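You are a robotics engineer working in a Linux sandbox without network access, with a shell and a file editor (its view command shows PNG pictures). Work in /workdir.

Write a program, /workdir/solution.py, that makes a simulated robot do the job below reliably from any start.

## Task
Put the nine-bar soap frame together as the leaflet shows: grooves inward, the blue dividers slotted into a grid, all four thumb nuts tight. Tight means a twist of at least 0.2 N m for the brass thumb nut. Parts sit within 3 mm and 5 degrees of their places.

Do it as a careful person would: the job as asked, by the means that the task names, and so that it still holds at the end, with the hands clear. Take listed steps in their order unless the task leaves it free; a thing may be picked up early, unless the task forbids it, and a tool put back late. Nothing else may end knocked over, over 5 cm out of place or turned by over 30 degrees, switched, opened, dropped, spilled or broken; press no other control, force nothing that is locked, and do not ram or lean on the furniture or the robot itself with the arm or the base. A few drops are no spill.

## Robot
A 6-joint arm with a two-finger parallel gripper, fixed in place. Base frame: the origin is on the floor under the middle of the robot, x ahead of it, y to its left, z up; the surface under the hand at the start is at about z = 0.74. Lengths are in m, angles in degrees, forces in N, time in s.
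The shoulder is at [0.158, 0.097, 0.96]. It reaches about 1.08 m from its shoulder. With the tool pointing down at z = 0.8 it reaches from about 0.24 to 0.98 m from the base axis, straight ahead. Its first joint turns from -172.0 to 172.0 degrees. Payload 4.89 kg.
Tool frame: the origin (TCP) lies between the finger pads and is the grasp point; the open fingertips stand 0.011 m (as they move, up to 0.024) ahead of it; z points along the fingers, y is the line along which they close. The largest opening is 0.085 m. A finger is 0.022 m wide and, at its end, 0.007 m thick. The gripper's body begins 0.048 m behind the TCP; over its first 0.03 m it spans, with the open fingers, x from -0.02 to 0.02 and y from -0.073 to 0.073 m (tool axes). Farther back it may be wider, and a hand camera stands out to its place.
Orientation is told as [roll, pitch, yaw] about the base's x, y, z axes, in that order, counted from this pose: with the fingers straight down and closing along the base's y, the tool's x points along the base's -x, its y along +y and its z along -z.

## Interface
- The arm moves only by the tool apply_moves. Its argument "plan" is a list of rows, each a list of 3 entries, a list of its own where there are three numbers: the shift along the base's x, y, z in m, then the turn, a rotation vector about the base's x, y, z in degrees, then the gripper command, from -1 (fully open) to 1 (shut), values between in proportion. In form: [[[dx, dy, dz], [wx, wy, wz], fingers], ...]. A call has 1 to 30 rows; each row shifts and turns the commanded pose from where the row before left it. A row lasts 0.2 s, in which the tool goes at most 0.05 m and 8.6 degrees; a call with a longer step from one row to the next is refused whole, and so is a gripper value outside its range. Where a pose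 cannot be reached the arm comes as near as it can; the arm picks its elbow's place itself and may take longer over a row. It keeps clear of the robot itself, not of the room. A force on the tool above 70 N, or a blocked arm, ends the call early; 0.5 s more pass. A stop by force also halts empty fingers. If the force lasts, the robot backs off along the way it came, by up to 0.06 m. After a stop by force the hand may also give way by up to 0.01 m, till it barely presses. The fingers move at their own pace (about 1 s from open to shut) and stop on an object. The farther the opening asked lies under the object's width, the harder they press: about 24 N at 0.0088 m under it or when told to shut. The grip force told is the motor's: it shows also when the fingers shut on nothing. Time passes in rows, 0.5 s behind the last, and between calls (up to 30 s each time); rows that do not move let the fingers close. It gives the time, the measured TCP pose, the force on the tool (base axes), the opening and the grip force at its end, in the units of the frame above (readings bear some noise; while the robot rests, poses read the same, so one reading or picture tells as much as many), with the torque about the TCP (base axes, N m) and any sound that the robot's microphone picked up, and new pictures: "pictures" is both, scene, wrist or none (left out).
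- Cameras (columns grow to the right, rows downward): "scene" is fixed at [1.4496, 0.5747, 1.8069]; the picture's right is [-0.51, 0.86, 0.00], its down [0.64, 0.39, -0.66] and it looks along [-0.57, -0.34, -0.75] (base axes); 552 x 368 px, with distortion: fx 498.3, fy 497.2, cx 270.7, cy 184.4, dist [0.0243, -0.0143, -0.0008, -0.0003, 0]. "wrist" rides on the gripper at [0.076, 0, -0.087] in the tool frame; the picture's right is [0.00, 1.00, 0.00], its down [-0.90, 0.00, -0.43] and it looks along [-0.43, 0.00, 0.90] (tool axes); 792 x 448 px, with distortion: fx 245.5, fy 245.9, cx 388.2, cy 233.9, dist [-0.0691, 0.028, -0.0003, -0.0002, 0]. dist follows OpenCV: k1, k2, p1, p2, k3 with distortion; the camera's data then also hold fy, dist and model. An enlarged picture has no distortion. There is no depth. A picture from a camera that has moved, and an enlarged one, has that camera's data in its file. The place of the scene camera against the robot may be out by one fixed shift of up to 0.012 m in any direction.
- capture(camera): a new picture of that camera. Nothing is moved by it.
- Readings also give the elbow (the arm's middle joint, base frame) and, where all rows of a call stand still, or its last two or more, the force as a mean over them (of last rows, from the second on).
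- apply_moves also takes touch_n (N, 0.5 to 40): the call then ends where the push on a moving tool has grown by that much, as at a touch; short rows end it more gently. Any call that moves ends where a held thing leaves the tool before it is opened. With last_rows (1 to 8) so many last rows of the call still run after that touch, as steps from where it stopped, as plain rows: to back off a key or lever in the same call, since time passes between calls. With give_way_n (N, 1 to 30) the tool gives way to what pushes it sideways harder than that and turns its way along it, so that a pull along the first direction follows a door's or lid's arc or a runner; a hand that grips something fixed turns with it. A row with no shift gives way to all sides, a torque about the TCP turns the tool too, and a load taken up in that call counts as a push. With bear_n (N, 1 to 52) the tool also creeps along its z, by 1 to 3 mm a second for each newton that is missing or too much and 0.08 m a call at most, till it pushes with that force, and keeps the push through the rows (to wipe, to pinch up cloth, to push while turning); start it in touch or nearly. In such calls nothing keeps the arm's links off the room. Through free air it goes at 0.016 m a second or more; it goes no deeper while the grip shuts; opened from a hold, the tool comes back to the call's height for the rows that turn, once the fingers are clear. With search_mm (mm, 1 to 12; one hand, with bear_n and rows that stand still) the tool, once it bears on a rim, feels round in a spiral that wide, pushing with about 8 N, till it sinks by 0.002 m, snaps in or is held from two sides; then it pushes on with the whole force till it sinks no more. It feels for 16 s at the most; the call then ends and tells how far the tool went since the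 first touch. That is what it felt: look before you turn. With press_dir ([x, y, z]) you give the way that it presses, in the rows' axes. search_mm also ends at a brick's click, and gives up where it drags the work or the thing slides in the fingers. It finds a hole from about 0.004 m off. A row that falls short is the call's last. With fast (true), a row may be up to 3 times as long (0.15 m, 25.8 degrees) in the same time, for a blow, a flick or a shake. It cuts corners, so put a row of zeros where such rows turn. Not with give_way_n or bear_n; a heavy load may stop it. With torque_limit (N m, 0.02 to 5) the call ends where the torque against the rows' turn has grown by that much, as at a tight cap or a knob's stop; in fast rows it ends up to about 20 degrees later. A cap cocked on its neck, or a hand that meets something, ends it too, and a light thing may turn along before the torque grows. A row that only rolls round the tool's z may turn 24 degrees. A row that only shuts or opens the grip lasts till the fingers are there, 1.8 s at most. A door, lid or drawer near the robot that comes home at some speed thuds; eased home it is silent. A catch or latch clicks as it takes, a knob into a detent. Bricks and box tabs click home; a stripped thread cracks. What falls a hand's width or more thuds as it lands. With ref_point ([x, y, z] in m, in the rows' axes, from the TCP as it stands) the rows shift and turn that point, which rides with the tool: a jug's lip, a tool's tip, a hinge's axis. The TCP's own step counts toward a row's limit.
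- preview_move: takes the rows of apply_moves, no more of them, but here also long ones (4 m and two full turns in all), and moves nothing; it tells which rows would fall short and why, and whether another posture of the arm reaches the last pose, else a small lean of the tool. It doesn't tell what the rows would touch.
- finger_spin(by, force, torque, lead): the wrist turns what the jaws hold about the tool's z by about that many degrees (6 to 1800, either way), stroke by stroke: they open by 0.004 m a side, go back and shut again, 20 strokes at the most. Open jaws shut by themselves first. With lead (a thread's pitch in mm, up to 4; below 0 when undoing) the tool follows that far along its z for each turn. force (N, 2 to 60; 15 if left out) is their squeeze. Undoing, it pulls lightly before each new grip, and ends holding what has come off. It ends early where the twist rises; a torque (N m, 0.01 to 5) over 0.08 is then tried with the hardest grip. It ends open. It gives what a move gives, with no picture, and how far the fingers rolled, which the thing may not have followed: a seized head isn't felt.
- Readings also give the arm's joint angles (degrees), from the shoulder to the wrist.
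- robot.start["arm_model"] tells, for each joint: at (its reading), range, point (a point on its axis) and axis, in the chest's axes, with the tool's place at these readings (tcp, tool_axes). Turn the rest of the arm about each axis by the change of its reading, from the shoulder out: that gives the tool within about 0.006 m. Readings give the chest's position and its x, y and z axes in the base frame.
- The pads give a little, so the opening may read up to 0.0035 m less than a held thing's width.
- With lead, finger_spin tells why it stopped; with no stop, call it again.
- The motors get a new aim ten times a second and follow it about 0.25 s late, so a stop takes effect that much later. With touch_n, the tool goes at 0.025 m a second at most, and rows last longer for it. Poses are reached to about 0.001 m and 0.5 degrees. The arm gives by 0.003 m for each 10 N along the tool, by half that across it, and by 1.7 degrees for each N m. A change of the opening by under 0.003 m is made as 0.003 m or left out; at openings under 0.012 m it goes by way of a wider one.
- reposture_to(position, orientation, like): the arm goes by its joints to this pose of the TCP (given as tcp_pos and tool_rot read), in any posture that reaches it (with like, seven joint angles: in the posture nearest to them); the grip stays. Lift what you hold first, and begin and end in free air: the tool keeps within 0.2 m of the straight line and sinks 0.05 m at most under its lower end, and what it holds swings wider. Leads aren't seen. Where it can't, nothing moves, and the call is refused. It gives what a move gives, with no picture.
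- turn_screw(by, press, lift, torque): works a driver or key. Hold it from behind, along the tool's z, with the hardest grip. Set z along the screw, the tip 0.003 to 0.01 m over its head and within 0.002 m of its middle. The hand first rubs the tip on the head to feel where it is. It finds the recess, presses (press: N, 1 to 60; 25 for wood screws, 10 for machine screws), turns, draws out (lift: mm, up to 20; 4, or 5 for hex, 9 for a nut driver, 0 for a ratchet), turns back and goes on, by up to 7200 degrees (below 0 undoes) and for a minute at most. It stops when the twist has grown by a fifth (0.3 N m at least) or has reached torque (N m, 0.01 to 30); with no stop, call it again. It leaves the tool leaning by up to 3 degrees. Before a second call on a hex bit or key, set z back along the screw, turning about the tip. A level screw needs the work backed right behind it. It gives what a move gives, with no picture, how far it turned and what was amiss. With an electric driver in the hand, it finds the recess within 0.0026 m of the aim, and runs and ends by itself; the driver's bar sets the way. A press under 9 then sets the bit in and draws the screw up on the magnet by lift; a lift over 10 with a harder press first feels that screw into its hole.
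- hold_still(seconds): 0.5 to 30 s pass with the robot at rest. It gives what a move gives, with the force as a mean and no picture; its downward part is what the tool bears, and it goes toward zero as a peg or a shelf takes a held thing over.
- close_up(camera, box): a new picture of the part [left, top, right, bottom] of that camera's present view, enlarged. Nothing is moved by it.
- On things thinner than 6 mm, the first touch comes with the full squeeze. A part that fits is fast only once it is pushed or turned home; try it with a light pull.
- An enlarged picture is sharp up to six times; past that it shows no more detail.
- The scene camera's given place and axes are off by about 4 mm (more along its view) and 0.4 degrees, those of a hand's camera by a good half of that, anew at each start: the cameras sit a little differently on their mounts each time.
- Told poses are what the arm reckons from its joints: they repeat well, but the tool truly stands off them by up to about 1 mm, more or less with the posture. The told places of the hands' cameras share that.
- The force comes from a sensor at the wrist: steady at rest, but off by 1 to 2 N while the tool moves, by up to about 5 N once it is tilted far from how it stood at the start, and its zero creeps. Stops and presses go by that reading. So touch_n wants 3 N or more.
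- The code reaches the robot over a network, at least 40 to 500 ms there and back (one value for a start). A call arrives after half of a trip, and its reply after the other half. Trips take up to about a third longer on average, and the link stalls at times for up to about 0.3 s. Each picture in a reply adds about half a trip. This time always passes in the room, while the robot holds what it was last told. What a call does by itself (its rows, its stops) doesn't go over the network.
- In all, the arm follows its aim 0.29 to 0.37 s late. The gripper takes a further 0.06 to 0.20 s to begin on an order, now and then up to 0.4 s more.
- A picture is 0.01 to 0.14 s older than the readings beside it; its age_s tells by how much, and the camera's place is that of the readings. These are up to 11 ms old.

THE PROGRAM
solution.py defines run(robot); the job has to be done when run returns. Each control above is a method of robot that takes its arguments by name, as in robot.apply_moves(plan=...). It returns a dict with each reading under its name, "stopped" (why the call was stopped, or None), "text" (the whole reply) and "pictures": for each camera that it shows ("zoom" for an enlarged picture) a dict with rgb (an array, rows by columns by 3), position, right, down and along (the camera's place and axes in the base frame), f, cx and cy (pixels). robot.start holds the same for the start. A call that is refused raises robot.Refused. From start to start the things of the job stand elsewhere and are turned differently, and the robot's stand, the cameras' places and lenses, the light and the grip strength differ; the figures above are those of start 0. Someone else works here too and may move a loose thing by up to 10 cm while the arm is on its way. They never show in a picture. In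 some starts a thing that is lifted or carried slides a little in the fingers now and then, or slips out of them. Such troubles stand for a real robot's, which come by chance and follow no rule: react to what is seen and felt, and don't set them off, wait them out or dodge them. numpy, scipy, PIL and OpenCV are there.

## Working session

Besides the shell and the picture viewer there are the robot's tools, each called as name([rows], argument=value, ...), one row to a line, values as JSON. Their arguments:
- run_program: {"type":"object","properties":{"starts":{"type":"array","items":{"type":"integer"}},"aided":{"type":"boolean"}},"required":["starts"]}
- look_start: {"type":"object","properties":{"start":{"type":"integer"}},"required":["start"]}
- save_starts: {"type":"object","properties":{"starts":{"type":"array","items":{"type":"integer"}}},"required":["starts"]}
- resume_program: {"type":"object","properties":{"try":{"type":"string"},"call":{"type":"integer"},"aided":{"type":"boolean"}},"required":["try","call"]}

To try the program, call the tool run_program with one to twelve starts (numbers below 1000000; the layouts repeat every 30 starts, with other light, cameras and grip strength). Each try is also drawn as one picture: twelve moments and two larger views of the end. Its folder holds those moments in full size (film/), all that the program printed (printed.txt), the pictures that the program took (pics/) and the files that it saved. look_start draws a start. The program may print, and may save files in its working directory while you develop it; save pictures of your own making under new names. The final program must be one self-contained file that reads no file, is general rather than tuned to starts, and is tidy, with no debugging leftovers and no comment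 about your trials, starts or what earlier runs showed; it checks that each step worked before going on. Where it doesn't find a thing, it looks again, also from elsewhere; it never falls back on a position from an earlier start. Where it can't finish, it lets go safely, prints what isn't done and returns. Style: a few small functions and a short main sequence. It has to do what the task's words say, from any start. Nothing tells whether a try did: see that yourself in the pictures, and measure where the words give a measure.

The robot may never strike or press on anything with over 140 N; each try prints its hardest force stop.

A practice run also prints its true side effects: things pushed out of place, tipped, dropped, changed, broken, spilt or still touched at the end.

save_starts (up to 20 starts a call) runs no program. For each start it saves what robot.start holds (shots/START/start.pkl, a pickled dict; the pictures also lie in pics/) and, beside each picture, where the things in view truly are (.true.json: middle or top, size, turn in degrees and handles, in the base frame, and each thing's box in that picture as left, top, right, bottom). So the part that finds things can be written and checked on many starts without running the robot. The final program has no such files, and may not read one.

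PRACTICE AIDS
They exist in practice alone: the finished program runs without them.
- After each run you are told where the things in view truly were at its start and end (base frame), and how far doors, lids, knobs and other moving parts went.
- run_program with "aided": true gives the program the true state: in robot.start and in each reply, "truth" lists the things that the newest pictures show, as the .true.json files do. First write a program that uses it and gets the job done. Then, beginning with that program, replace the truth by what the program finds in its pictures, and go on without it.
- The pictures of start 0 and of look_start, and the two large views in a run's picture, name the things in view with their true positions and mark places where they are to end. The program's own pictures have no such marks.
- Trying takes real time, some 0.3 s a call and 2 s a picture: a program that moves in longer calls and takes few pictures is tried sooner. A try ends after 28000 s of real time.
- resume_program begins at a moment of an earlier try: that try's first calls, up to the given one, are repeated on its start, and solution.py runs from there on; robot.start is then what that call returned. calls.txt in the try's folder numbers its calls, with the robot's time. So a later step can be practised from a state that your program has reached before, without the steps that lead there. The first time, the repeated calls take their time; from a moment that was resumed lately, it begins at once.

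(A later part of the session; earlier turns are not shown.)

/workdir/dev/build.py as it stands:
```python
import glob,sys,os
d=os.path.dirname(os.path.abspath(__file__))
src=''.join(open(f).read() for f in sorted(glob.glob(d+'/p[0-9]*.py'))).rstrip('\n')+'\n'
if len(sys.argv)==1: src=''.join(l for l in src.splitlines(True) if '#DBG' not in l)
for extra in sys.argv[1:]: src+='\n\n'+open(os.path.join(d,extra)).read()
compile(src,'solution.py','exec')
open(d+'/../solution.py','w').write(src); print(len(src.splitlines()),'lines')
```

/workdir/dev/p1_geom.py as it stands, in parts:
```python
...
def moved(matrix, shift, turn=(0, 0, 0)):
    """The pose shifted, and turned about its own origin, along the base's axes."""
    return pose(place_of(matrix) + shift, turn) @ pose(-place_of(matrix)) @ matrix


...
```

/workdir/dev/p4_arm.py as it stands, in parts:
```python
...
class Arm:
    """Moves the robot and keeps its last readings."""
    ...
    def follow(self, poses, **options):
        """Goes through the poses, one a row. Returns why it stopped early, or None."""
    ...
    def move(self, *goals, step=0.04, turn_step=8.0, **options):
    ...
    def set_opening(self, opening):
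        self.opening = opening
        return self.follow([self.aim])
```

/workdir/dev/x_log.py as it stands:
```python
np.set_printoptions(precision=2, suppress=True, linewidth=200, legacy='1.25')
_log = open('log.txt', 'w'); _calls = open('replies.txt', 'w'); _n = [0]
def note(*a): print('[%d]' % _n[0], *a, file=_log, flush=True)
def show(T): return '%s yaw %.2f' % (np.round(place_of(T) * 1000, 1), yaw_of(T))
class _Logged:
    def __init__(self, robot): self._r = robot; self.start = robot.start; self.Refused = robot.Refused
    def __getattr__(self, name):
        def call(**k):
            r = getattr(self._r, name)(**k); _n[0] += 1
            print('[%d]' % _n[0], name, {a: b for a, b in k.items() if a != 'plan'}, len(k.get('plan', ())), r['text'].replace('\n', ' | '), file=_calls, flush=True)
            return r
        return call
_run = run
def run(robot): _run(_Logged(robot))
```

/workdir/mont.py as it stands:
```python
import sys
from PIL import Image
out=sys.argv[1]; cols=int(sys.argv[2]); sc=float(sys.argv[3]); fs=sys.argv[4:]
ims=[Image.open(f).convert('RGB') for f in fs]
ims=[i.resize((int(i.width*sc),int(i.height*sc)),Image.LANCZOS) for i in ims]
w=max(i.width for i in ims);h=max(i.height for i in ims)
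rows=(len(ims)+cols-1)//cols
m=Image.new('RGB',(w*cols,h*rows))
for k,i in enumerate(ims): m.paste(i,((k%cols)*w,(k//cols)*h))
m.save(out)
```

```bash
cd /workdir/dev; cat p7_bench.py p8_job.py
```

```text
# ---------------------------------------------------------------- what lies on the table

ON_TABLE = (5, 5, 0.01, 0.01, 0.01, 3)
ANY_WAY = (2, 2, 3, 1, 2, 1)
MATCH = 0.6


class Trouble(Exception):
    """A step did not work."""


def best_way_round(views, part, others=(), reach=4 * MM):
    """Fits a part that stands on the table; a wall is tried with its grooves to either side."""
    ways = [Part(part.shape, part.pose @ level(0, 0, 0, yaw)) for yaw in ((0, 180) if part.shape in WALLS else (0,))]
    matches = [fit(views, [way], ON_TABLE, reach, others) for way in ways]
    part.pose = ways[np.argmax(matches)].pose
    return max(matches)


def mottle(view, base):
    """How uneven the picture is where the base's plain dark top would be."""
    shades = from_above(view, carry(base.pose, grid_about((0, 0), 0.08, 0.01, 0))).mean(axis=-1)
    return shades.std() / shades.mean()


def soap_points(views, centre, others):
    """Points on top of the pink soap bars that lie about the kit."""
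    top = grid_about(centre, 0.6, 4 * MM, TABLE_Z + SOAP_HEIGHT * MM)
    pink, other = False, False
    for view, points in product(views, (top, top - (SOAP_HEIGHT - 5) * MM * UP)):
        colours, shown = from_above(view, points), view.shows(points, others)
        is_pink = colours @ np.float32(PINK) > 0.07 * colours.sum(axis=-1) + 5
        pink, other = pink | (shown & is_pink & (points is top)), other | (shown & ~is_pink)
    return top[pink & ~other]


def find_leaflet(views, base):
    """The leaflet's face, which leans back from its foot beside the base, in a list; or an empty list."""
    found = []
    for side in (0, 180):
        spot = base.pose @ level(0, 0, 0, side) @ pose((0, 0.28, 0))
        found += search(views, LEAFLET_FOOT, place_of(spot), 0.15, 3 * MM, others=[base.box()],
                        yaws=yaw_of(spot) + np.arange(-16, 17), most=1)
    found.sort(key=lambda hit: -hit[0])
    note('leaflet', [(round(float(f[0]), 2), show(f[1].pose @ pose((0, .0965, 0)))) for f in found])  #DBG
    face = pose(turn=(LEAFLET_SLOPE, 0, 0)) @ pose((0, LEAFLET.size[1] * MM / 2, 0))
    return [Part(LEAFLET, foot.pose @ face) for _, foot in found[:1]]


class Bench:
    """The base, the parts fitted to it, the parts that wait, and what else stands in the way."""

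    def __init__(self, robot):
        self.arm = Arm(robot)
        self.eye = Eye(self.arm)
        self.base, self.fitted, self.loose = None, [], []
        self.leaflet, self.soap, self.vacated = [], np.zeros((0, 3)), []

    @property
    def frame(self):
        return [self.base, *self.fitted]

    def boxes(self, but=None):
        return [part.box() for part in self.frame + self.loose if part is not but]

    def obstacles(self, but=None):
        studs = carry(self.base.pose, [(x * MM, y * MM, z * MM) for x, y in STUDS for z in range(2, STUD_HEIGHT + 1, 3)])
        tops = [part.top() for part in self.frame + self.loose + self.leaflet if part is not but]
        return cKDTree(np.vstack([self.soap, studs, *tops]))

    def travel(self, goal):
        """Goes up to a safe height, across, and down to the goal."""
        arm = self.arm
        height = max(TRAVEL_Z, min(arm.aim[2, 3], goal[2, 3]))
        corners = [arm.within_reach(moved(tool, (height - tool[2, 3]) * UP)) for tool in (arm.aim, goal) if tool[2, 3] < height - MM]
        if stopped := arm.move(*corners, goal):
            raise Trouble(f"the arm was stopped on its way: {stopped}")

    def look_down(self, spot, z, yaw, points=None):
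        self.travel(self.arm.within_reach(hand_down((*spot[:2], z), yaw)))
        return self.eye.look(points)

    def frame_points(self):
        return carry(self.base.pose, np.array(list(product((-150, 150), (-105, 105), (0, STUD_HEIGHT)))) * MM)

    def yaws_over_base(self):
        """The hand's yaws across, along and again across the base."""
        swing = self.arm.posture(hand_down(place_of(self.base.pose), 0)).swing
        return swing + wrapped(yaw_of(self.base.pose) - swing, 180) + np.array([90, 0, -90])

    def find_base(self):
        scene = View(self.arm.robot.capture(camera="scene")["pictures"]["scene"])
        guesses = search([scene], BASE, self.arm.shoulder + (0.25, 0, 0), 0.9, 6 * MM)
        for _, self.base in sorted(guesses, key=lambda guess: mottle(scene, guess[1]) - guess[0]):
            view = self.look_down(place_of(self.base.pose), OVER_LEAFLET_Z, self.yaws_over_base()[0])
            for _, self.base in search([view], BASE, place_of(self.base.pose), 0.13, 3 * MM, most=1):
                if fit([view], [self.base], (5, 5, 5, 0.01, 0.01, 3), 5 * MM) > MATCH:
                    self.base.pose[2, 3] = TABLE_Z + BASE.rest * MM
                    return
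        raise Trouble("the frame's base was not found")

    def survey(self):
        """Finds the base, calibrates the hand's camera on it, and finds all the rest."""
        for _ in range(3):
            self.find_base()
            centre, yaws = place_of(self.base.pose), self.yaws_over_base()
            high = [self.look_down(centre, OVER_LEAFLET_Z, yaw) for yaw in yaws]
            low = [self.look_down(centre, TRAVEL_Z, yaw, self.frame_points()) for yaw in yaws[::-1]]
            fit(high + low, [self.base], ON_TABLE, 8 * MM, calibrate=True)
            fit(high + low, [self.base], ON_TABLE, calibrate=True)
            self.eye.mount = low[0].mount
            matches = [fit([view], [Part(BASE, self.base.pose)], [0.1] * 6) for view in low]
            note('calibrated', matches, show(self.base.pose), change_of(self.eye.mount))  #DBG
            if min(matches) > MATCH:
                break
            self.travel(self.arm.within_reach(hand_down((*centre[:2], OVER_LEAFLET_Z), yaws[0])))
        else:
            raise Trouble("the hand's camera could not be calibrated on the base")
        self.leaflet = find_leaflet(high, self.base)
        for shape in KIT:
            self.find_loose(high, shape, centre, 0.48)
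        self.soap = soap_points(high, centre, self.boxes())

    def find_loose(self, views, shape, centre, half):
        """Adds the parts of this shape that the views show and that aren't known yet."""
        known = self.frame + self.loose
        missing = len(shape.seats) - sum(part.shape is shape for part in known)
        found, screen = [], [part.box() for part in self.leaflet]
        for score, part in search(views, shape, centre, half, 2 * MM, others=screen, most=14) if missing else ():
            if all(other.box().distance(part.top(10)).min() > 2 * MM for other in known if other is not self.base):
                found.append((score + best_way_round(views, part, self.boxes()), part))
        found.sort(key=lambda hit: -hit[0])
        note('search', shape.name, [(round(float(score), 2), show(part.pose)) for score, part in found[:missing + 1]])  #DBG
        self.loose += [part for score, part in found[:missing] if score > 1.0]

    def look_for(self, shape):
        """Looks from above the base, and then from all round it, till a loose part of this shape is known."""
        for x, y in [(0, 0), (0.25, 0), (-0.25, 0), (0, 0.2), (0, -0.2)]:
            if any(part.shape is shape for part in self.loose):
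                return
            spot = carry(self.base.pose, (x, y, 0))
            views = [self.look_down(spot, OVER_LEAFLET_Z, yaw) for yaw in self.yaws_over_base()[::2]]
            self.find_loose(views, shape, spot, 0.5)
        if not any(part.shape is shape for part in self.loose):
            raise Trouble(f"no {shape.name} was found")

    def relocate(self, part, yaw):
        """Looks at a loose part from close by. Tells whether it still stands where it was."""
        spot = place_of(level(*place_of(part.pose), yaw) @ pose((0.02, 0, 0)))
        z = max(TRAVEL_Z, part.pose[2, 3] + 0.5 * part.shape.size[0] * MM)
        around = carry(part.pose, np.array(list(product((-0.5, 0.5), (-0.5, 0.5), [0]))) * np.add(part.shape.size, 30) * MM)
        before = part.pose
        match = best_way_round([self.look_down(spot, z, yaw, around)], part, self.boxes(but=part))
        note('relocate', part.shape.name, round(match, 2), show(part.pose), change_of(inverse(before) @ part.pose))  #DBG
        return match > MATCH

    def refit_frame(self, views, others=()):
        """Follows the frame as a whole and then each part in its play. Tells whether it is where it was."""
        others = [*others, *(part.box() for part in self.loose)]
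        before = self.base.pose  #DBG
        match = fit(views, self.frame, (3, 3, 0.5, 0.02, 0.02, 1), 3 * MM, others)
        note('frame', round(match, 2), change_of(inverse(before) @ self.base.pose))  #DBG
        for part in self.fitted:
            hiding = [*others, *(other.box() for other in self.frame if other is not part)]
            before = part.pose  #DBG
            fit(views, [part], (0.5, 0.5, 0.05, 0.01, 0.01, 0.2), 1.5 * MM, hiding)
            note('   ', part.shape.name, change_of(inverse(before) @ part.pose)[[0, 1, 5]], change_of(inverse(self.base.pose @ part.seat) @ part.pose)[[0, 1, 2, 5]])  #DBG
        return match > 0.4

    def seat_pose(self, shape, seat):
        """Where a part belongs: its ends follow the grooves of the walls as these really stand."""
        place = self.base.pose @ seat
        guides = [part for part in self.fitted if part.shape is (END_WALL if shape is LONG_DIVIDER else LONG_WALL)]
        if shape in (LONG_WALL, NUT):
            return place
        ends = []
        for end in carry(place, [(side * shape.size[0] * MM / 2, 0, 0) for side in (-1, 1)]):
            guide = min(guides, key=lambda part: part.box().distance(end))
            ends.append(carry(guide.pose @ inverse(self.base.pose @ guide.seat), end))
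        x, y, _ = ends[1] - ends[0]
        return level(*np.mean(ends, axis=0)[:2], place[2, 3], np.degrees(np.arctan2(y, x)))


# ---------------------------------------------------------------- handling the parts

def descend(arm, distance, step, touch):
    """Lowers the tool straight down till it has gone this far or touches. Returns how far it went."""
    start = arm.tool[2, 3]
    first = arm.tool  #DBG
    stopped = arm.move(moved(arm.aim, -distance * UP), step=step, touch_n=touch)
    note('  descend %.1f of %.1f' % ((start - arm.tool[2, 3]) / MM, distance / MM), stopped and stopped[:18], arm.reply['ft_force'], arm.reply['wrist_torque'], change_of(inverse(first) @ arm.tool))  #DBG
    return start - arm.tool[2, 3]


def holds(arm, part):
    return -4 < arm.width / MM - part.shape.size[1] < 2.5 and arm.width > 1 * MM


def measure_grip(bench, part, grip, spread):
    """Fits the held part to the hand's picture. Returns its pose in the tool's frame."""
    arm = bench.arm
    if not holds(arm, part):
        raise Trouble(f"the {part.shape.name} is no longer in the hand")
    part.pose = arm.tool @ grip
    ahead = [point for point in part.top(6) if (inverse(arm.tool) @ (*point, 1))[0] > 0]
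    view = bench.eye.look(np.array(ahead))
    match = fit([view], [part], spread, max(spread[0], 2) * MM)
    found = inverse(bench.eye.tool_in(view)) @ part.pose
    note('grip', round(match, 2), change_of(inverse(grip) @ found), 'now', place_of(found) / MM, 'width %.1f' % (arm.width / MM))  #DBG
    return found


def aligned(grip, shape):
    """The pose in the tool's frame that shut fingers give a part: centred, and flat between the pads."""
    if shape is NUT:
        up = unit(grip[:3, 2] * (1, 0, 1))
        along = unit(np.cross((0, -1, 0), up))
    else:
        along = unit(grip[:3, 0] * (1, 0, 1))
        up = np.cross(along, (0, np.sign(grip[1, 1]), 0))
    matrix = pose(place_of(grip) * (1, 0, 1))
    matrix[:3, :3] = np.column_stack([along, np.cross(up, along), up])
    return matrix


def take(bench, part, grasp):
    """Grasps and lifts a loose part. Returns its pose in the tool's frame."""
    arm = bench.arm
    note('take', part.shape.name, grasp.choice, 'room %.0f cost %.0f' % (grasp.room, grasp.cost))  #DBG
    arm.opening = grasp.opening
    bench.travel(grasp.backed(LIFT))
    arm.settle(grasp.backed(0.045), (0.6, 0.3, 1.0, 0.3, 0.3, 0.2))
    if arm.move(arm.aim @ pose((0, 0, 0.045)), step=4 * MM, touch_n=6):
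        arm.move(grasp.backed(LIFT))
        raise Trouble(f"the fingers met something on their way to the {part.shape.name}")
    arm.set_opening(0)
    grip = aligned(inverse(arm.tool) @ part.pose, part.shape)
    note('  closed', arm.width, arm.reply['gripper_force'], arm.reply['ft_force'], arm.reply['wrist_torque'])  #DBG
    if not holds(arm, part):
        arm.set_opening(grasp.opening)
        arm.move(grasp.backed(LIFT))
        raise Trouble(f"the fingers missed the {part.shape.name}")
    bench.loose.remove(part)
    arm.move(grasp.backed(LIFT), step=0.01)
    note('  lifted', arm.width, arm.reply['ft_force'], arm.reply['wrist_torque'])  #DBG
    return measure_grip(bench, part, grip, (3, 1, 5, 0.3, 3, 0.5))


def let_go(bench, part):
    arm = bench.arm
    arm.set_opening((part.shape.size[1] + 11) * MM)
    arm.move(moved(arm.aim, 0.04 * UP), step=0.01)


def insert(bench, part, grip, seat):
    """Lowers the held part into its seat."""
    arm, shape = bench.arm, part.shape
    hover = (shape.entry + 5) * MM
    bench.travel(moved(bench.seat_pose(shape, seat), (hover + 0.015) * UP) @ inverse(grip))
    for attempt in range(4):
        grip = measure_grip(bench, part, grip, (2, 0.5, 2, 0.1, 1, 0.3))
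        bench.refit_frame([bench.eye.look(bench.frame_points())], [part.box()])
        place = bench.seat_pose(shape, seat)
        arm.settle(moved(place, hover * UP) @ inverse(grip))
        note('  hover', arm.reply['ft_force'], arm.reply['wrist_torque'])  #DBG
        gone = descend(arm, 9 * MM, 1 * MM, 4)
        if gone > 7.5 * MM:
            gone += descend(arm, hover - gone - 5 * MM, 2.5 * MM, 8)
            gone += descend(arm, hover - gone + 1 * MM, 1 * MM, 5)
        part.pose = arm.tool @ grip
        if gone > hover - 2 * MM:
            return
        arm.move(moved(arm.aim, (gone + 0.005) * UP), step=0.005)
    raise Trouble(f"the {shape.name} does not go into its place")


def check_seat(bench, part):
    """Looks at a fitted part from both sides. Returns how far it is off its seat, in mm and degrees."""
    place, yaw = bench.base.pose @ part.seat, yaw_and_lean(bench.arm.aim)[0]
    views = [bench.look_down(carry(place, (0, side, 0)), 0.94, yaw, bench.frame_points()) for side in (-0.04, 0.04)]
    match = fit(views, [part], ANY_WAY, 4 * MM, bench.boxes(but=part))
    bench.refit_frame(views)
    off = change_of(inverse(bench.base.pose @ part.seat) @ part.pose)
    note('check', part.shape.name, round(match, 2), off)  #DBG
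    return off


def free_seats(bench, shape):
    return [seat for seat in shape.seats if not any(part.seat is seat for part in bench.fitted)]


def ways_to_seat(bench, shape, grip):
    """The free seats at which the arm can hold a part so gripped, each with the grip as it applies."""
    turns = (0,) if shape in WALLS else (0, 180) if shape in DIVIDERS else range(0, 360, 15)
    ways = []
    for seat, turn in product(free_seats(bench, shape), turns):
        turned = grip @ level(0, 0, 0, turn)
        postures = [bench.arm.posture(moved(bench.base.pose @ seat, rise * UP) @ inverse(turned))
                    for rise in (0, (shape.entry + 20) * MM)]
        if all(posture.is_possible() for posture in postures):
            ways.append((abs(postures[0].roll), seat, turned))
    return [way[1:] for way in sorted(ways, key=lambda way: way[0])]


def plan(bench, part):
    grasps = grasps_of(part)
    for grasp in grasps:
        grip = aligned(inverse(grasp.tool) @ part.pose, part.shape)
        if grasp.cost < 12 and not ways_to_seat(bench, part.shape, grip):
            grasp.cost += 12
    return best_grasp(bench.arm, grasps, bench.obstacles(but=part))


def pick(bench, shape):
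    """Takes the loose part of this shape that is easiest to get at."""
    for _ in range(5):
        bench.look_for(shape)
        plans = [(grasp, part) for part in bench.loose if part.shape is shape and (grasp := plan(bench, part))]
        if not plans:
            raise Trouble(f"the {shape.name} is out of reach")
        grasp, part = min(plans, key=lambda plan: plan[0].cost)
        bench.arm.opening = grasp.opening
        if bench.relocate(part, yaw_and_lean(grasp.tool)[0]) and (grasp := plan(bench, part)):
            return part, take(bench, part, grasp)
        bench.loose.remove(part)
    raise Trouble(f"the {shape.name} is never where it was seen")


def is_plain(shape, grip):
    x, _, z = place_of(grip) / MM
    return shape in DIVIDERS or (abs(x) < 20 and abs(z + GRASP_DEPTH[shape]) < 6 and tilt_of(grip) < 2.5)


def set_down(bench, part, grip):
    """Stands an awkwardly held part where it is easy to take: a wall on the base, a nut where one lay."""
    arm, shape = bench.arm, part.shape
    if shape is NUT:
        spots = [spot @ level(0, 0, 0, yaw) for spot in bench.vacated for yaw in range(0, 360, 30)]
    else:
        spots = [bench.base.pose @ level(0, 0, shape.size[2] * MM, yaw) for yaw in (20, -20, 160, -160)]
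    obstacles = bench.obstacles()
    opening = (shape.size[1] + 11) * MM
    choice = best_grasp(arm, [Grasp(spot @ inverse(grip), opening, 0.01 * abs(arm.posture(spot @ inverse(grip)).roll)) for spot in spots], obstacles)
    if choice is None:
        raise Trouble(f"there is no room to set the {shape.name} down")
    bench.travel(moved(choice.tool, 0.012 * UP))
    descend(arm, 0.024, 1 * MM, 4)
    part.pose = choice.tool @ grip
    let_go(bench, part)
    bench.loose.append(part)


def screw_down(bench, nut):
    arm = bench.arm
    for _ in range(6):
        arm.reply = arm.robot.finger_spin(by=1800, force=15, torque=0.35, lead=1.0)
        arm.aim = arm.tool
        note('spin', arm.reply['text'])  #DBG
        if arm.reply["stopped"]:
            break


def install(bench, shape):
    for _ in range(4):
        part, grip = pick(bench, shape)
        if is_plain(shape, grip) and (ways := ways_to_seat(bench, shape, grip)):
            break
        set_down(bench, part, grip)
    else:
        raise Trouble(f"no good grip on the {shape.name}")
    seat, grip = ways[0]
    insert(bench, part, grip, seat)
    if shape is NUT:
        screw_down(bench, part)
    let_go(bench, part)
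    part.seat = seat
    bench.fitted.append(part)
    check_seat(bench, part)


def run(robot):
    bench = Bench(robot)
    bench.arm.opening = 0.03
    bench.arm.move(moved(bench.arm.aim, max(OVER_LEAFLET_Z - bench.arm.aim[2, 3], 0) * UP))
    try:
        bench.survey()
        for shape in KIT:
            for _ in shape.seats:
                install(bench, shape)
    except Trouble as trouble:
        print("Not done:", trouble)
```

```bash
cd /workdir; cat dev/x_q.py; cat lg.sh; ls runs; ls runs/015*; tail -30 runs/015*/calls.txt; tail -25 runs/015*/log.txt
```

```text
def run(robot):
    robot=_Logged(robot); 
    arm=Arm.__new__(Arm); arm.robot=robot; arm.reply=robot.start; arm.shoulder=np.array([.06,0,.96]); arm.aim=arm.tool; arm.opening=0
    g=arm.tool
    for dx,dy in [(0,0),(0,.5),(0,1),(0,1.5),(0,2),(0,-.5),(0,-1),(0,-1.5),(0,-2),(.5,0),(1,0),(1.5,0),(-.5,0),(-1,0),(-1.5,0)]:
        goal=g@pose((dx*MM,dy*MM,0)); arm.settle(goal); z=arm.tool[2,3]; o=change_of(inverse(g)@arm.tool)
        out=[]
        for k in range(2):
            arm.move(moved(arm.aim,(0,0,-.007 if k==0 else -.002)),step=.001); arm.follow([arm.aim]*3)
            out+=[round((z-arm.tool[2,3])/MM,1),np.array(arm.reply['ft_force'])@g[:3,:3],np.array(arm.reply['wrist_torque'])@g[:3,:3]]
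        note('T',o[[0,1,5]],*out,change_of(inverse(g)@arm.tool)[[0,1,5]])
        arm.move(moved(arm.aim,(0,0,.009)))
#!/bin/bash
# lg.sh run [from-call] : compact log
f=$(ls -d /workdir/runs/$1*/ | head -1)log.txt
awk -v a=${2:-0} -v b=${3:-99999} '{n=substr($1,2)+0; if(n>=a&&n<=b)print}' $f | grep -v -E "search|^\[[0-9]+\]     |hover|lifted" | sed -E 's/ +/ /g; s/\[ /[/g; s/ \]/]/g' | cut -c1-${4:-190}
002_start1
004_start3
005_start0
006_start0
007_start0
008_start0
008_start1
008_start2
008_start3
008_start4
008_start5
008_start6
008_start7
008_start8
008_start9
009_start19
010_start19
011_start19
012_start19
013_start19
014_start19
015_start19
calls.txt
film
film.png
log.txt
pics
printed.txt
replies.txt
solution.py
242 515.5 s close_up
243 517.4 s apply_moves
244 518.9 s apply_moves
245 520.5 s apply_moves
246 522.0 s apply_moves
247 523.5 s apply_moves
248 525.0 s apply_moves
249 526.6 s apply_moves
250 529.7 s apply_moves
251 531.0 s apply_moves
252 532.5 s apply_moves
253 534.4 s apply_moves
254 534.6 s close_up
255 534.8 s close_up
256 536.6 s apply_moves
257 538.1 s apply_moves
258 539.7 s apply_moves
259 541.2 s apply_moves
260 544.3 s apply_moves
261 545.6 s apply_moves
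262 547.1 s apply_moves
263 548.8 s apply_moves
264 549.0 s close_up
265 549.2 s close_up
266 551.1 s apply_moves
267 552.7 s apply_moves
268 555.8 s apply_moves
269 557.4 s apply_moves
270 558.8 s apply_moves
271 560.7 s apply_moves
[255]     end wall [0.   0.05 0.  ] [-0.44  0.36 -0.42  0.23]
[255]     long divider [-0.01  0.02 -0.01] [ 0.84 -0.21 -0.15 -0.16]
[255]     long divider [ 0.    0.09 -0.  ] [-0.38 -0.04 -0.31 -0.21]
[255]     short divider [-0.08 -0.05 -0.02] [-1.23 -0.49 -0.56  0.06]
[255]     short divider [-0.04 -0.05 -0.02] [-0.04  0.14  0.23  0.37]
[259] settle 3 [-0.02  0.22  0.42  0.02  0.02 -0.11]
[259]   hover [0.0, -0.9, 0.0] [0.15, 0.01, 0.02]
[260]   descend 9.0 of 9.0 None [-0.7, -0.5, 0.6] [0.12, -0.08, 0.01] [-0.21  0.32  9.   -0.1  -0.    0.  ]
[261]   descend 0.9 of 3.0 stopped in row 3:  [-0.6, -0.7, 0.7] [0.13, -0.08, 0.0] [ 0.4 -0.1  0.9  0.  -0.   0. ]
[262]   descend 0.0 of 8.1 stopped in row 4:  [-0.4, -0.5, 0.7] [0.11, -0.09, 0.0] [ 0.  0.  0.  0. -0.  0.]
[264] grip 1.0 [ 0.05  0.04 -0.01  0.03  0.06 -0.03] now [ 0.89 -0.05 11.98] width 25.9
[265] frame 0.92 [ 0.47  0.13  0.08 -0.01  0.   -0.08]
[265]     long wall [-0.13 -0.02  0.03] [ 0.23  0.25  0.01 -0.02]
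[265]     long wall [ 0.01 -0.01  0.01] [ 0.47 -0.34 -0.21  0.1 ]
[265]     end wall [-0.    0.02 -0.01] [ 0.73 -0.09 -0.6   0.38]
[265]     end wall [-0. -0.  0.] [-0.44  0.36 -0.42  0.23]
[265]     long divider [-0.11 -0.01  0.01] [ 0.73 -0.21 -0.15 -0.15]
[265]     long divider [ 0.08 -0.02  0.01] [-0.3  -0.06 -0.3  -0.2 ]
[265]     short divider [-0.13  0.03  0.01] [-1.35 -0.45 -0.56  0.07]
[265]     short divider [ 0.06 -0.    0.01] [0.02 0.14 0.23 0.38]
[267] settle 1 [ 0.1  -0.06  0.3  -0.01  0.   -0.06]
[267]   hover [0.2, -0.3, 0.3] [0.04, 0.02, 0.05]
[268]   descend 8.5 of 9.0 None [-0.7, 0.2, 0.2] [0.0, -0.11, 0.02] [-0.22 -0.2   8.5   0.   -0.   -0.  ]
[269]   descend 1.9 of 3.5 None [-1.1, -0.2, 5.2] [0.06, 0.06, 0.01] [ 0.2  0.4  1.9  0.  -0.  -0. ]
[270]   descend 0.0 of 7.6 stopped in row 4:  [0.0, -0.1, 1.3] [0.06, 0.0, 0.01] [ 0.  0.  0.  0. -0. -0.]
```

```bash
cd /workdir; grep -E "^\[(23[0-9]|24[0-2]|26[8-9]|27[01])\]" runs/015*/replies.txt | cut -c1-600
cat > dev/x_q.py <<'E'
def run(robot):
    robot=_Logged(robot)
    for k in range(4):
        r=robot.finger_spin(by=1800, force=15, torque=0.35, lead=1.0)
        print(k, r['stopped'], '|', r['text'].replace('\n',' | ')[:900], [x for x in r if x not in robot.start])
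        robot.close_up(camera='wrist', box=[296,200,496,340])
        if r['stopped']: break
E
cd dev; python3 build.py x_log.py x_q.py
```

```text
[230] close_up {'camera': 'wrist', 'box': [323, 233, 455, 308]} 0 5.91 times; it has an f, cx and cy of its own
[231] apply_moves {} 10 time_s: 501.8 | tcp_pos: [0.6761, 0.1222, 0.8664] | tool_rot: [0.1, 0.0, 0.1] | ft_force: [-0.1, -0.7, 0.0] | mean force: [0.1, -0.48, -0.11] | wrist_torque: [0.1, -0.04, 0.01] | grip_width: 0.0259 | gripper_force: 41.5 | joint angles: [-1.1, 27.4, 0.0, 98.4, 125.7, 89.9, -1.2] | elbow: [0.255, 0.003, 1.3369] | joints allow a turn about the tool's z of: [170.0, -170.0] | chest position: [0.0001, -0.0, 0.9601] | chest axes: [[1.0, 0.0, 0.0], [0.0, 1.0, 0.0], [0.0, 0.0, 1.0]]
[232] close_up {'camera': 'wrist', 'box': [323, 230, 455, 305]} 0 5.91 times; it has an f, cx and cy of its own
[233] close_up {'camera': 'wrist', 'box': [336, 0, 792, 358]} 0 1.20 times; it has an f, cx and cy of its own
[234] apply_moves {} 3 time_s: 504.1 | tcp_pos: [0.6761, 0.1222, 0.8511] | tool_rot: [0.1, 0.0, 0.1] | ft_force: [-0.2, -0.3, 0.0] | mean force: [0.09, -0.38, -0.26] | wrist_torque: [0.07, -0.03, 0.01] | grip_width: 0.0259 | gripper_force: 41.4 | joint angles: [-1.1, 28.6, 0.0, 99.1, 127.7, 89.9, -1.2] | elbow: [0.2641, 0.0029, 1.333] | joints allow a turn about the tool's z of: [170.0, -170.0] | chest position: [0.0001, -0.0, 0.9601] | chest axes: [[1.0, 0.0, 0.0], [0.0, 1.0, 0.0], [0.0, 0.0, 1.0]]
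[235] apply_moves {} 4 time_s: 505.7 | tcp_pos: [0.6761, 0.1221, 0.8509] | tool_rot: [0.0, 0.0, -0.1] | ft_force: [0.0, -0.2, -0.3] | mean force: [0.11, -0.14, -0.42] | wrist_torque: [0.03, 0.0, 0.0] | grip_width: 0.0259 | gripper_force: 41.7 | joint angles: [-1.1, 28.7, 0.0, 99.1, 127.7, 90.0, -1.0] | elbow: [0.2641, 0.0029, 1.333] | joints allow a turn about the tool's z of: [170.0, -170.0] | chest position: [0.0001, -0.0, 0.9601] | chest axes: [[1.0, 0.0, 0.0], [0.0, 1.0, 0.0], [0.0, 0.0, 1.0]]
[236] apply_moves {} 4 time_s: 507.2 | tcp_pos: [0.6761, 0.1219, 0.8515] | tool_rot: [0.0, 0.0, -0.1] | ft_force: [-0.1, 0.1, -0.4] | mean force: [0.04, -0.18, -0.5] | wrist_torque: [-0.01, -0.03, 0.02] | grip_width: 0.0259 | gripper_force: 41.4 | joint angles: [-1.1, 28.6, 0.0, 99.1, 127.6, 90.0, -1.0] | elbow: [0.2628, 0.003, 1.3328] | joints allow a turn about the tool's z of: [170.0, -170.0] | chest position: [0.0001, -0.0, 0.9601] | chest axes: [[1.0, 0.0, 0.0], [0.0, 1.0, 0.0], [0.0, 0.0, 1.0]]
[237] apply_moves {'touch_n': 4} 12 time_s: 510.3 | tcp_pos: [0.676, 0.122, 0.8425] | tool_rot: [0.1, 0.0, -0.1] | ft_force: [1.2, 1.5, 0.3] | mean force: [1.07, 1.23, 0.23] | wrist_torque: [0.14, -0.02, 0.03] | grip_width: 0.0259 | gripper_force: 41.5 | joint angles: [-1.2, 29.3, 0.0, 99.6, 128.9, 89.9, -1.0] | elbow: [0.268, 0.0029, 1.3309] | joints allow a turn about the tool's z of: [170.0, -170.0] | chest position: [0.0001, -0.0, 0.9601] | chest axes: [[1.0, 0.0, 0.0], [0.0, 1.0, 0.0], [0.0, 0.0, 1.0]]
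[238] apply_moves {'touch_n': 8} 4 time_s: 511.6 | tcp_pos: [0.6756, 0.1218, 0.8406] | tool_rot: [0.0, 0.1, -0.1] | ft_force: [0.0, -0.1, 0.6] | wrist_torque: [0.16, 0.03, 0.02] | grip_width: 0.0259 | gripper_force: 41.6 | joint angles: [-1.1, 29.5, 0.0, 99.6, 129.0, 90.0, -1.0] | elbow: [0.2691, 0.0031, 1.3299] | joints allow a turn about the tool's z of: [170.0, -170.0] | chest position: [0.0001, -0.0, 0.9601] | chest axes: [[1.0, 0.0, 0.0], [0.0, 1.0, 0.0], [0.0, 0.0, 1.0]] | stopped in row 3: the force on the tool changed by as much as was asked; the commanded pose now lies on the row's li
[239] apply_moves {'touch_n': 5} 10 time_s: 513.1 | tcp_pos: [0.6756, 0.1218, 0.8406] | tool_rot: [0.0, 0.0, -0.1] | ft_force: [0.5, -0.6, 0.7] | wrist_torque: [0.15, 0.03, 0.02] | grip_width: 0.0259 | gripper_force: 41.8 | joint angles: [-1.1, 29.5, 0.0, 99.6, 129.1, 90.0, -1.0] | elbow: [0.2691, 0.0031, 1.3299] | joints allow a turn about the tool's z of: [170.0, -170.0] | chest position: [0.0001, -0.0, 0.9601] | chest axes: [[1.0, 0.0, 0.0], [0.0, 1.0, 0.0], [0.0, 0.0, 1.0]] | stopped in row 5: the force on the tool changed by as much as was asked; the commanded pose now lies on the row's l
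[240] apply_moves {} 6 time_s: 515.1 | tcp_pos: [0.6755, 0.1219, 0.8566] | tool_rot: [0.0, 0.0, -0.1] | ft_force: [0.0, -0.2, 0.0] | mean force: [-0.12, -0.26, -0.08] | wrist_torque: [0.04, -0.01, -0.01] | grip_width: 0.0259 | gripper_force: 41.6 | joint angles: [-1.1, 28.1, 0.0, 98.9, 127.0, 90.0, -1.0] | elbow: [0.26, 0.0031, 1.3348] | joints allow a turn about the tool's z of: [170.0, -170.0] | chest position: [0.0001, -0.0, 0.9601] | chest axes: [[1.0, 0.0, 0.0], [0.0, 1.0, 0.0], [0.0, 0.0, 1.0]]
[241] close_up {'camera': 'wrist', 'box': [323, 230, 455, 305]} 0 5.91 times; it has an f, cx and cy of its own
[242] close_up {'camera': 'wrist', 'box': [335, 0, 792, 358]} 0 1.20 times; it has an f, cx and cy of its own
[268] apply_moves {'touch_n': 4} 12 time_s: 555.8 | tcp_pos: [0.6746, 0.121, 0.8423] | tool_rot: [0.0, 0.1, -0.5] | ft_force: [-0.7, 0.2, 0.2] | mean force: [-0.75, 0.14, 0.06] | wrist_torque: [0.0, -0.11, 0.02] | grip_width: 0.0259 | gripper_force: 42.2 | joint angles: [-1.2, 29.2, 0.0, 99.7, 128.9, 90.0, -0.7] | elbow: [0.2681, 0.003, 1.3311] | joints allow a turn about the tool's z of: [170.0, -170.0] | chest position: [0.0001, -0.0, 0.9601] | chest axes: [[1.0, 0.0, 0.0], [0.0, 1.0, 0.0], [0.0, 0.0, 1.0]]
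[269] apply_moves {'touch_n': 8} 4 time_s: 557.4 | tcp_pos: [0.6744, 0.1214, 0.8404] | tool_rot: [0.0, 0.1, -0.5] | ft_force: [-1.1, -0.2, 5.2] | mean force: [-1.24, -0.11, 4.88] | wrist_torque: [0.06, 0.06, 0.01] | grip_width: 0.0259 | gripper_force: 41.7 | joint angles: [-1.2, 29.4, 0.0, 99.8, 129.1, 90.0, -0.6] | elbow: [0.2691, 0.0031, 1.3301] | joints allow a turn about the tool's z of: [170.0, -170.0] | chest position: [-0.0, -0.0, 0.9601] | chest axes: [[1.0, 0.0, 0.0001], [0.0, 1.0, 0.0], [-0.0001, 0.0, 1.0]]
[270] apply_moves {'touch_n': 5} 10 time_s: 558.8 | tcp_pos: [0.6744, 0.1214, 0.8404] | tool_rot: [0.0, 0.1, -0.5] | ft_force: [0.0, -0.1, 1.3] | wrist_torque: [0.06, 0.0, 0.01] | grip_width: 0.0259 | gripper_force: 41.2 | joint angles: [-1.2, 29.3, 0.0, 99.9, 129.2, 90.0, -0.7] | elbow: [0.268, 0.003, 1.33] | joints allow a turn about the tool's z of: [170.0, -170.0] | chest position: [0.0001, -0.0, 0.9601] | chest axes: [[1.0, 0.0, 0.0], [0.0, 1.0, 0.0], [0.0, 0.0, 1.0]] | stopped in row 4: the force on the tool changed by as much as was asked; the commanded pose now lies on the row's line, 
[271] apply_moves {} 6 time_s: 560.7 | tcp_pos: [0.6748, 0.1218, 0.8554] | tool_rot: [-0.1, 0.1, -0.5] | ft_force: [-0.5, -0.2, -0.9] | mean force: [-0.32, -0.28, -0.69] | wrist_torque: [0.05, -0.09, 0.01] | grip_width: 0.0259 | gripper_force: 41.7 | joint angles: [-1.1, 28.1, 0.0, 99.1, 127.2, 90.1, -0.6] | elbow: [0.261, 0.003, 1.335] | joints allow a turn about the tool's z of: [170.0, -170.0] | chest position: [0.0001, -0.0, 0.9601] | chest axes: [[1.0, 0.0, 0.0], [0.0, 1.0, 0.0], [0.0, 0.0, 1.0]]
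1109 lines
```

resume_program(try="015_start19", call=270)

```text
start 19: the program ran to its end; ended at 722 s after 6 calls; force stops 0; side effects: none; picture: runs/016_start19/film.png
truly, at the start (base frame, m): frame base middle [0.646, 0.278, 0.779], turned -45.0 degrees; long wall middle [0.518, 0.419, 0.765], turned -138.0 degrees; end wall middle [0.627, 0.571, 0.765], turned 129.0 degrees; long divider strip middle [0.754, 0.08, 0.78], turned 48.0 degrees; short divider strip middle [0.804, 0.035, 0.78], turned 48.0 degrees; long wall middle [0.451, 0.439, 0.765], turned -131.0 degrees; end wall middle [0.755, 0.402, 0.765], turned 112.0 degrees; long divider strip middle [0.779, 0.057, 0.78], turned 48.0 degrees; short divider strip middle [0.829, 0.013, 0.78], turned 48.0 degrees; brass thumb nut middle [0.426, 0.558, 0.748], turned 115.0 degrees; brass thumb nut middle [0.465, 0.27, 0.748], turned 160.0 degrees; brass thumb nut middle [0.586, 0.127, 0.748], turned -153.0 degrees; brass thumb nut middle [0.639, 0.056, 0.748], turned -47.0 degrees
truly, at the end (base frame, m): frame base middle [0.645, 0.277, 0.779], turned -45.0 degrees; long wall middle [0.582, 0.215, 0.781], turned -45.0 degrees; end wall middle [0.565, 0.357, 0.781], turned -135.0 degrees; long divider strip middle [0.626, 0.258, 0.788], turned -45.0 degrees; short divider strip middle [0.669, 0.252, 0.788], turned 45.0 degrees; long wall middle [0.707, 0.339, 0.781], turned 135.0 degrees; end wall middle [0.723, 0.196, 0.781], turned 45.0 degrees; long divider strip middle [0.663, 0.295, 0.788], turned -45.0 degrees; short divider strip middle [0.62, 0.302, 0.788], turned 45.0 degrees; brass thumb nut middle [0.465, 0.27, 0.748], turned 160.0 degrees; brass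 thumb nut middle [0.674, 0.122, 0.814], turned 143.0 degrees; brass thumb nut middle [0.639, 0.056, 0.748], turned -47.0 degrees; divider holder middle [0.79, 0.048, 0.752], turned -42.0 degrees
0 None | time_s: 622.8 | tcp_pos: [0.6745, 0.1214, 0.8394] | tool_rot: [0.4, 0.5, -150.3] | ft_force: [-0.5, -0.7, 0.5] | mean force: [-0.43, -0.7, 0.44] | wrist_torque: [0.1, -0.1, 0.0] | grip_width: 0.0388 | gripper_force: 0.1 | joint angles: [-1.1, 29.3, 0.0, 100.4, 130.3, 90.1, 149.2] | elbow: [0.268, 0.0031, 1.331] | chest position: [0.0001, -0.0, 0.9601] | chest axes: [[1.0, 0.0, 0.0], [0.0, 1.0, 0.0], [0.0, 0.0, 1.0]] | fingers rolled: 1050.0 | strokes: 7 ['mean force', 'fingers rolled', 'strokes']
1 None | time_s: 685.3 | tcp_pos: [0.6744, 0.1215, 0.8377] | tool_rot: [0.3, 0.0, -150.1] | ft_force: [-0.1, -0.4, -0.3] | mean force: [-0.2, -0.41, -0.18] | wrist_torque: [0.08, -0.03, 0.03] | grip_width: 0.0388 | gripper_force: 0.0 | joint angles: [-1.1, 29.6, 0.0, 100.1, 129.8, 90.2, 149.0] | elbow: [0.2699, 0.0029, 1.3301] | chest position: [0.0001, -0.0, 0.9601] | chest axes: [[1.0, 0.0, 0.0], [0.0, 1.0, 0.0], [0.0, 0.0, 1.0]] | fingers rolled: 900.0 | strokes: 6 ['mean force', 'fingers rolled', 'strokes']
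2 the twist at the wrist rose to the torque asked for | time_s: 721.7 | tcp_pos: [0.6748, 0.1214, 0.8379] | tool_rot: [-0.2, -0.8, 6.9] | ft_force: [0.1, 0.0, -0.3] | mean force: [0.09, 0.08, -0.22] | wrist_torque: [0.02, -0.01, 0.0] | grip_width: 0.0392 | gripper_force: 0.0 | joint angles: [-1.1, 29.4, 0.0, 100.6, 130.8, 90.1, -8.1] | elbow: [0.2688, 0.003, 1.33] | chest position: [0.0001, -0.0, 0.9601] | chest axes: [[1.0, 0.0, 0.0], [0.0, 1.0, 0.0], [0.0, 0.0, 1.0]] | fingers rolled: 229.0 | strokes: 4 | stopped: the twist at the wrist rose to the torque asked for ['mean force', 'fingers rolled', 'strokes']
```

```bash
cd /workdir; ls runs/016*/pics | tail; cat runs/016*/printed.txt | tail -5 | cut -c1-300; python3 mont.py pics/m.png 3 0.6 $(ls runs/016*/pics/*.png | tail -3)
```

```text
313_zoom.json
313_zoom.png
316_zoom.json
316_zoom.png
319_zoom.json
319_zoom.png
0 None | time_s: 622.8 | tcp_pos: [0.6745, 0.1214, 0.8394] | tool_rot: [0.4, 0.5, -150.3] | ft_force: [-0.5, -0.7, 0.5] | mean force: [-0.43, -0.7, 0.44] | wrist_torque: [0.1, -0.1, 0.0] | grip_width: 0.0388 | gripper_force: 0.1 | joint angles: [-1.1, 29.3, 0.0, 100.4, 130.3, 90.1, 149.2] | elbow: [
1 None | time_s: 685.3 | tcp_pos: [0.6744, 0.1215, 0.8377] | tool_rot: [0.3, 0.0, -150.1] | ft_force: [-0.1, -0.4, -0.3] | mean force: [-0.2, -0.41, -0.18] | wrist_torque: [0.08, -0.03, 0.03] | grip_width: 0.0388 | gripper_force: 0.0 | joint angles: [-1.1, 29.6, 0.0, 100.1, 129.8, 90.2, 149.0] | elb
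2 the twist at the wrist rose to the torque asked for | time_s: 721.7 | tcp_pos: [0.6748, 0.1214, 0.8379] | tool_rot: [-0.2, -0.8, 6.9] | ft_force: [0.1, 0.0, -0.3] | mean force: [0.09, 0.08, -0.22] | wrist_torque: [0.02, -0.01, 0.0] | grip_width: 0.0392 | gripper_force: 0.0 | joint angles: [-1.1, 2
```

View /workdir/runs/016_start19/film.png

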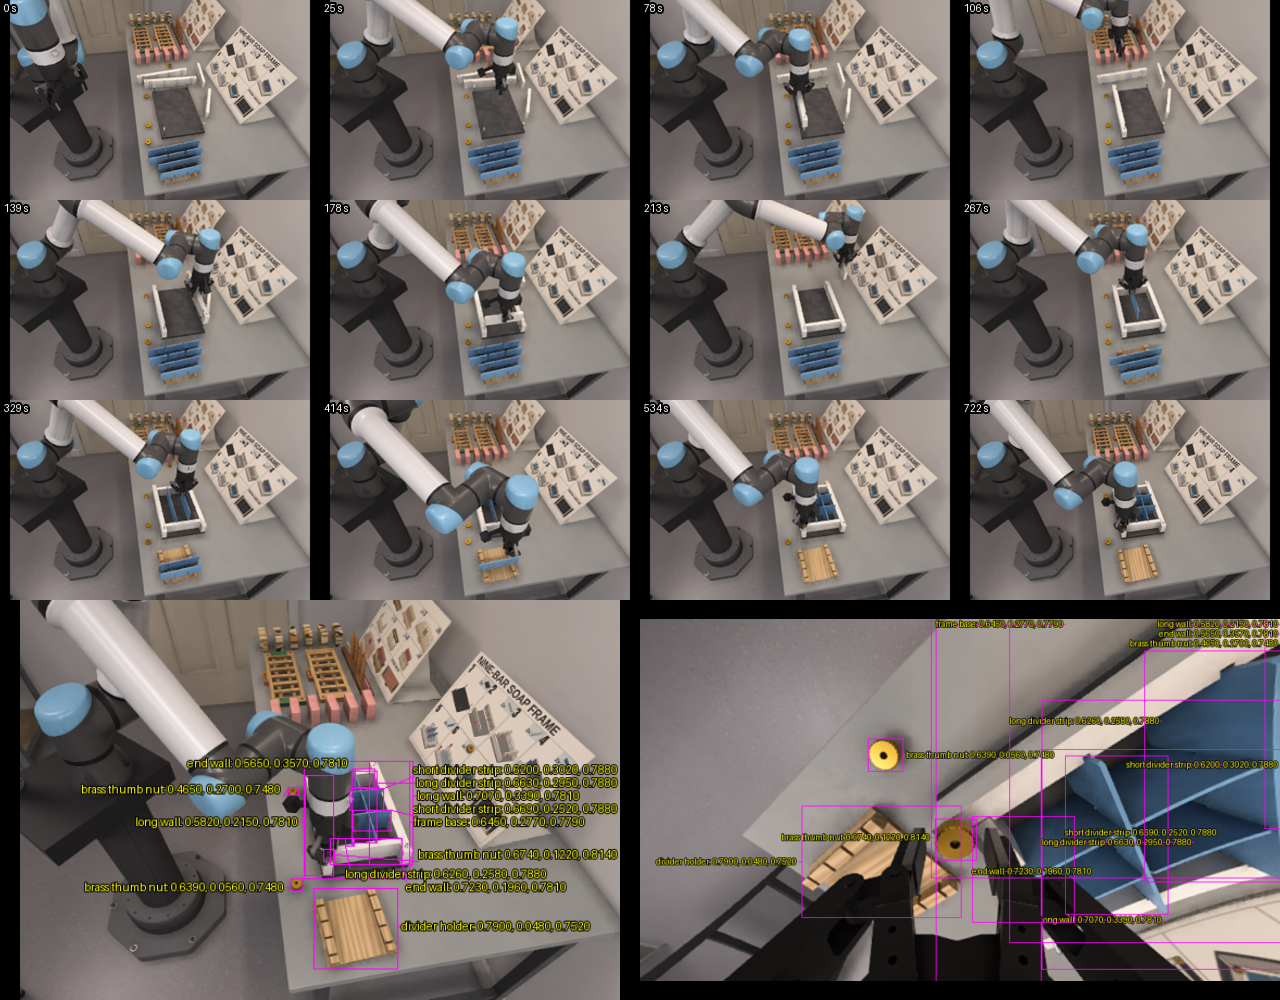

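```bash
cd /workdir; tail -8 runs/016*/calls.txt
cat > dev/x_q.py <<'E'
def run(robot):
    robot=_Logged(robot)
    arm=Arm.__new__(Arm); arm.robot=robot; arm.reply=robot.start; arm.shoulder=np.array([.06,0,.96]); arm.aim=arm.tool; arm.opening=0.039
    arm.move(moved(arm.aim,(0,0,-.002)))
    arm.set_opening(0)
    out=[]
    for k in range(14):
        arm.follow([moved(arm.aim,(0,0,0),(0,0,1.0))]*3)
        out.append((round(arm.reply['tool_rot'][2],1),arm.reply['wrist_torque'][2]))
    print('undo',out); out=[]
    for k in range(30):
        arm.follow([moved(arm.aim,(0,0,0),(0,0,-1.0))]*3)
        out.append((round(arm.reply['tool_rot'][2],1),arm.reply['wrist_torque'][2]))
        if abs(out[-1][1])>.5: break
    print('do',out)
E
cd dev; python3 build.py x_log.py x_q.py
```

```text
269 557.4 s apply_moves
270 558.8 s apply_moves
271 622.8 s finger_spin
272 622.9 s close_up
273 685.3 s finger_spin
274 685.4 s close_up
275 721.7 s finger_spin
276 721.9 s close_up
1117 lines
```

resume_program(try="016_start19", call=275)

```text
start 19: the program ran to its end; ended at 785 s after 46 calls; force stops 0; side effects: bm nut2 is still touched; picture: runs/017_start19/film.png
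truly, at the start (base frame, m): frame base middle [0.646, 0.278, 0.779], turned -45.0 degrees; long wall middle [0.518, 0.419, 0.765], turned -138.0 degrees; end wall middle [0.627, 0.571, 0.765], turned 129.0 degrees; long divider strip middle [0.754, 0.08, 0.78], turned 48.0 degrees; short divider strip middle [0.804, 0.035, 0.78], turned 48.0 degrees; long wall middle [0.451, 0.439, 0.765], turned -131.0 degrees; end wall middle [0.755, 0.402, 0.765], turned 112.0 degrees; long divider strip middle [0.779, 0.057, 0.78], turned 48.0 degrees; short divider strip middle [0.829, 0.013, 0.78], turned 48.0 degrees; brass thumb nut middle [0.426, 0.558, 0.748], turned 115.0 degrees; brass thumb nut middle [0.465, 0.27, 0.748], turned 160.0 degrees; brass thumb nut middle [0.586, 0.127, 0.748], turned -153.0 degrees; brass thumb nut middle [0.639, 0.056, 0.748], turned -47.0 degrees
truly, at the end (base frame, m): frame base middle [0.645, 0.277, 0.779], turned -45.0 degrees; long wall middle [0.582, 0.215, 0.781], turned -45.0 degrees; end wall middle [0.565, 0.357, 0.781], turned -135.0 degrees; long divider strip middle [0.626, 0.258, 0.788], turned -45.0 degrees; short divider strip middle [0.669, 0.252, 0.788], turned 45.0 degrees; long wall middle [0.707, 0.339, 0.781], turned 135.0 degrees; end wall middle [0.723, 0.196, 0.781], turned 45.0 degrees; long divider strip middle [0.663, 0.295, 0.788], turned -45.0 degrees; short divider strip middle [0.62, 0.302, 0.788], turned 45.0 degrees; brass thumb nut middle [0.465, 0.27, 0.748], turned 160.0 degrees; brass thumb nut middle [0.674, 0.122, 0.814], turned 139.0 degrees; brass thumb nut middle [0.639, 0.056, 0.748], turned -47.0 degrees; divider holder middle [0.79, 0.048, 0.752], turned -42.0 degrees
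undo [(7.7, -0.2), (8.5, -0.17), (9.4, -0.14), (10.6, -0.19), (11.3, -0.22), (12.6, -0.25), (13.4, -0.23), (14.7, -0.13), (15.5, -0.16), (16.5, -0.23), (17.4, -0.13), (18.7, -0.19), (19.5, -0.18), (20.5, -0.12)]
do [(20.2, 0.06), (19.3, 0.05), (18.2, 0.13), (17.4, 0.19), (16.4, 0.16), (15.3, 0.17), (14.3, 0.19), (13.5, 0.23), (12.3, 0.19), (11.4, 0.26), (10.5, 0.32), (9.3, 0.18), (8.6, 0.19), (7.5, 0.33), (6.4, 0.35), (5.3, 0.27), (4.7, 0.32), (3.6, 0.37), (2.6, 0.39), (1.5, 0.25), (0.4, 0.3), (-0.6, 0.17), (-1.7, 0.32), (-2.4, 0.33), (-3.6, 0.18), (-4.7, 0.3), (-5.6, 0.29), (-6.5, 0.26), (-7.7, 0.28), (-8.8, 0.18)]
```

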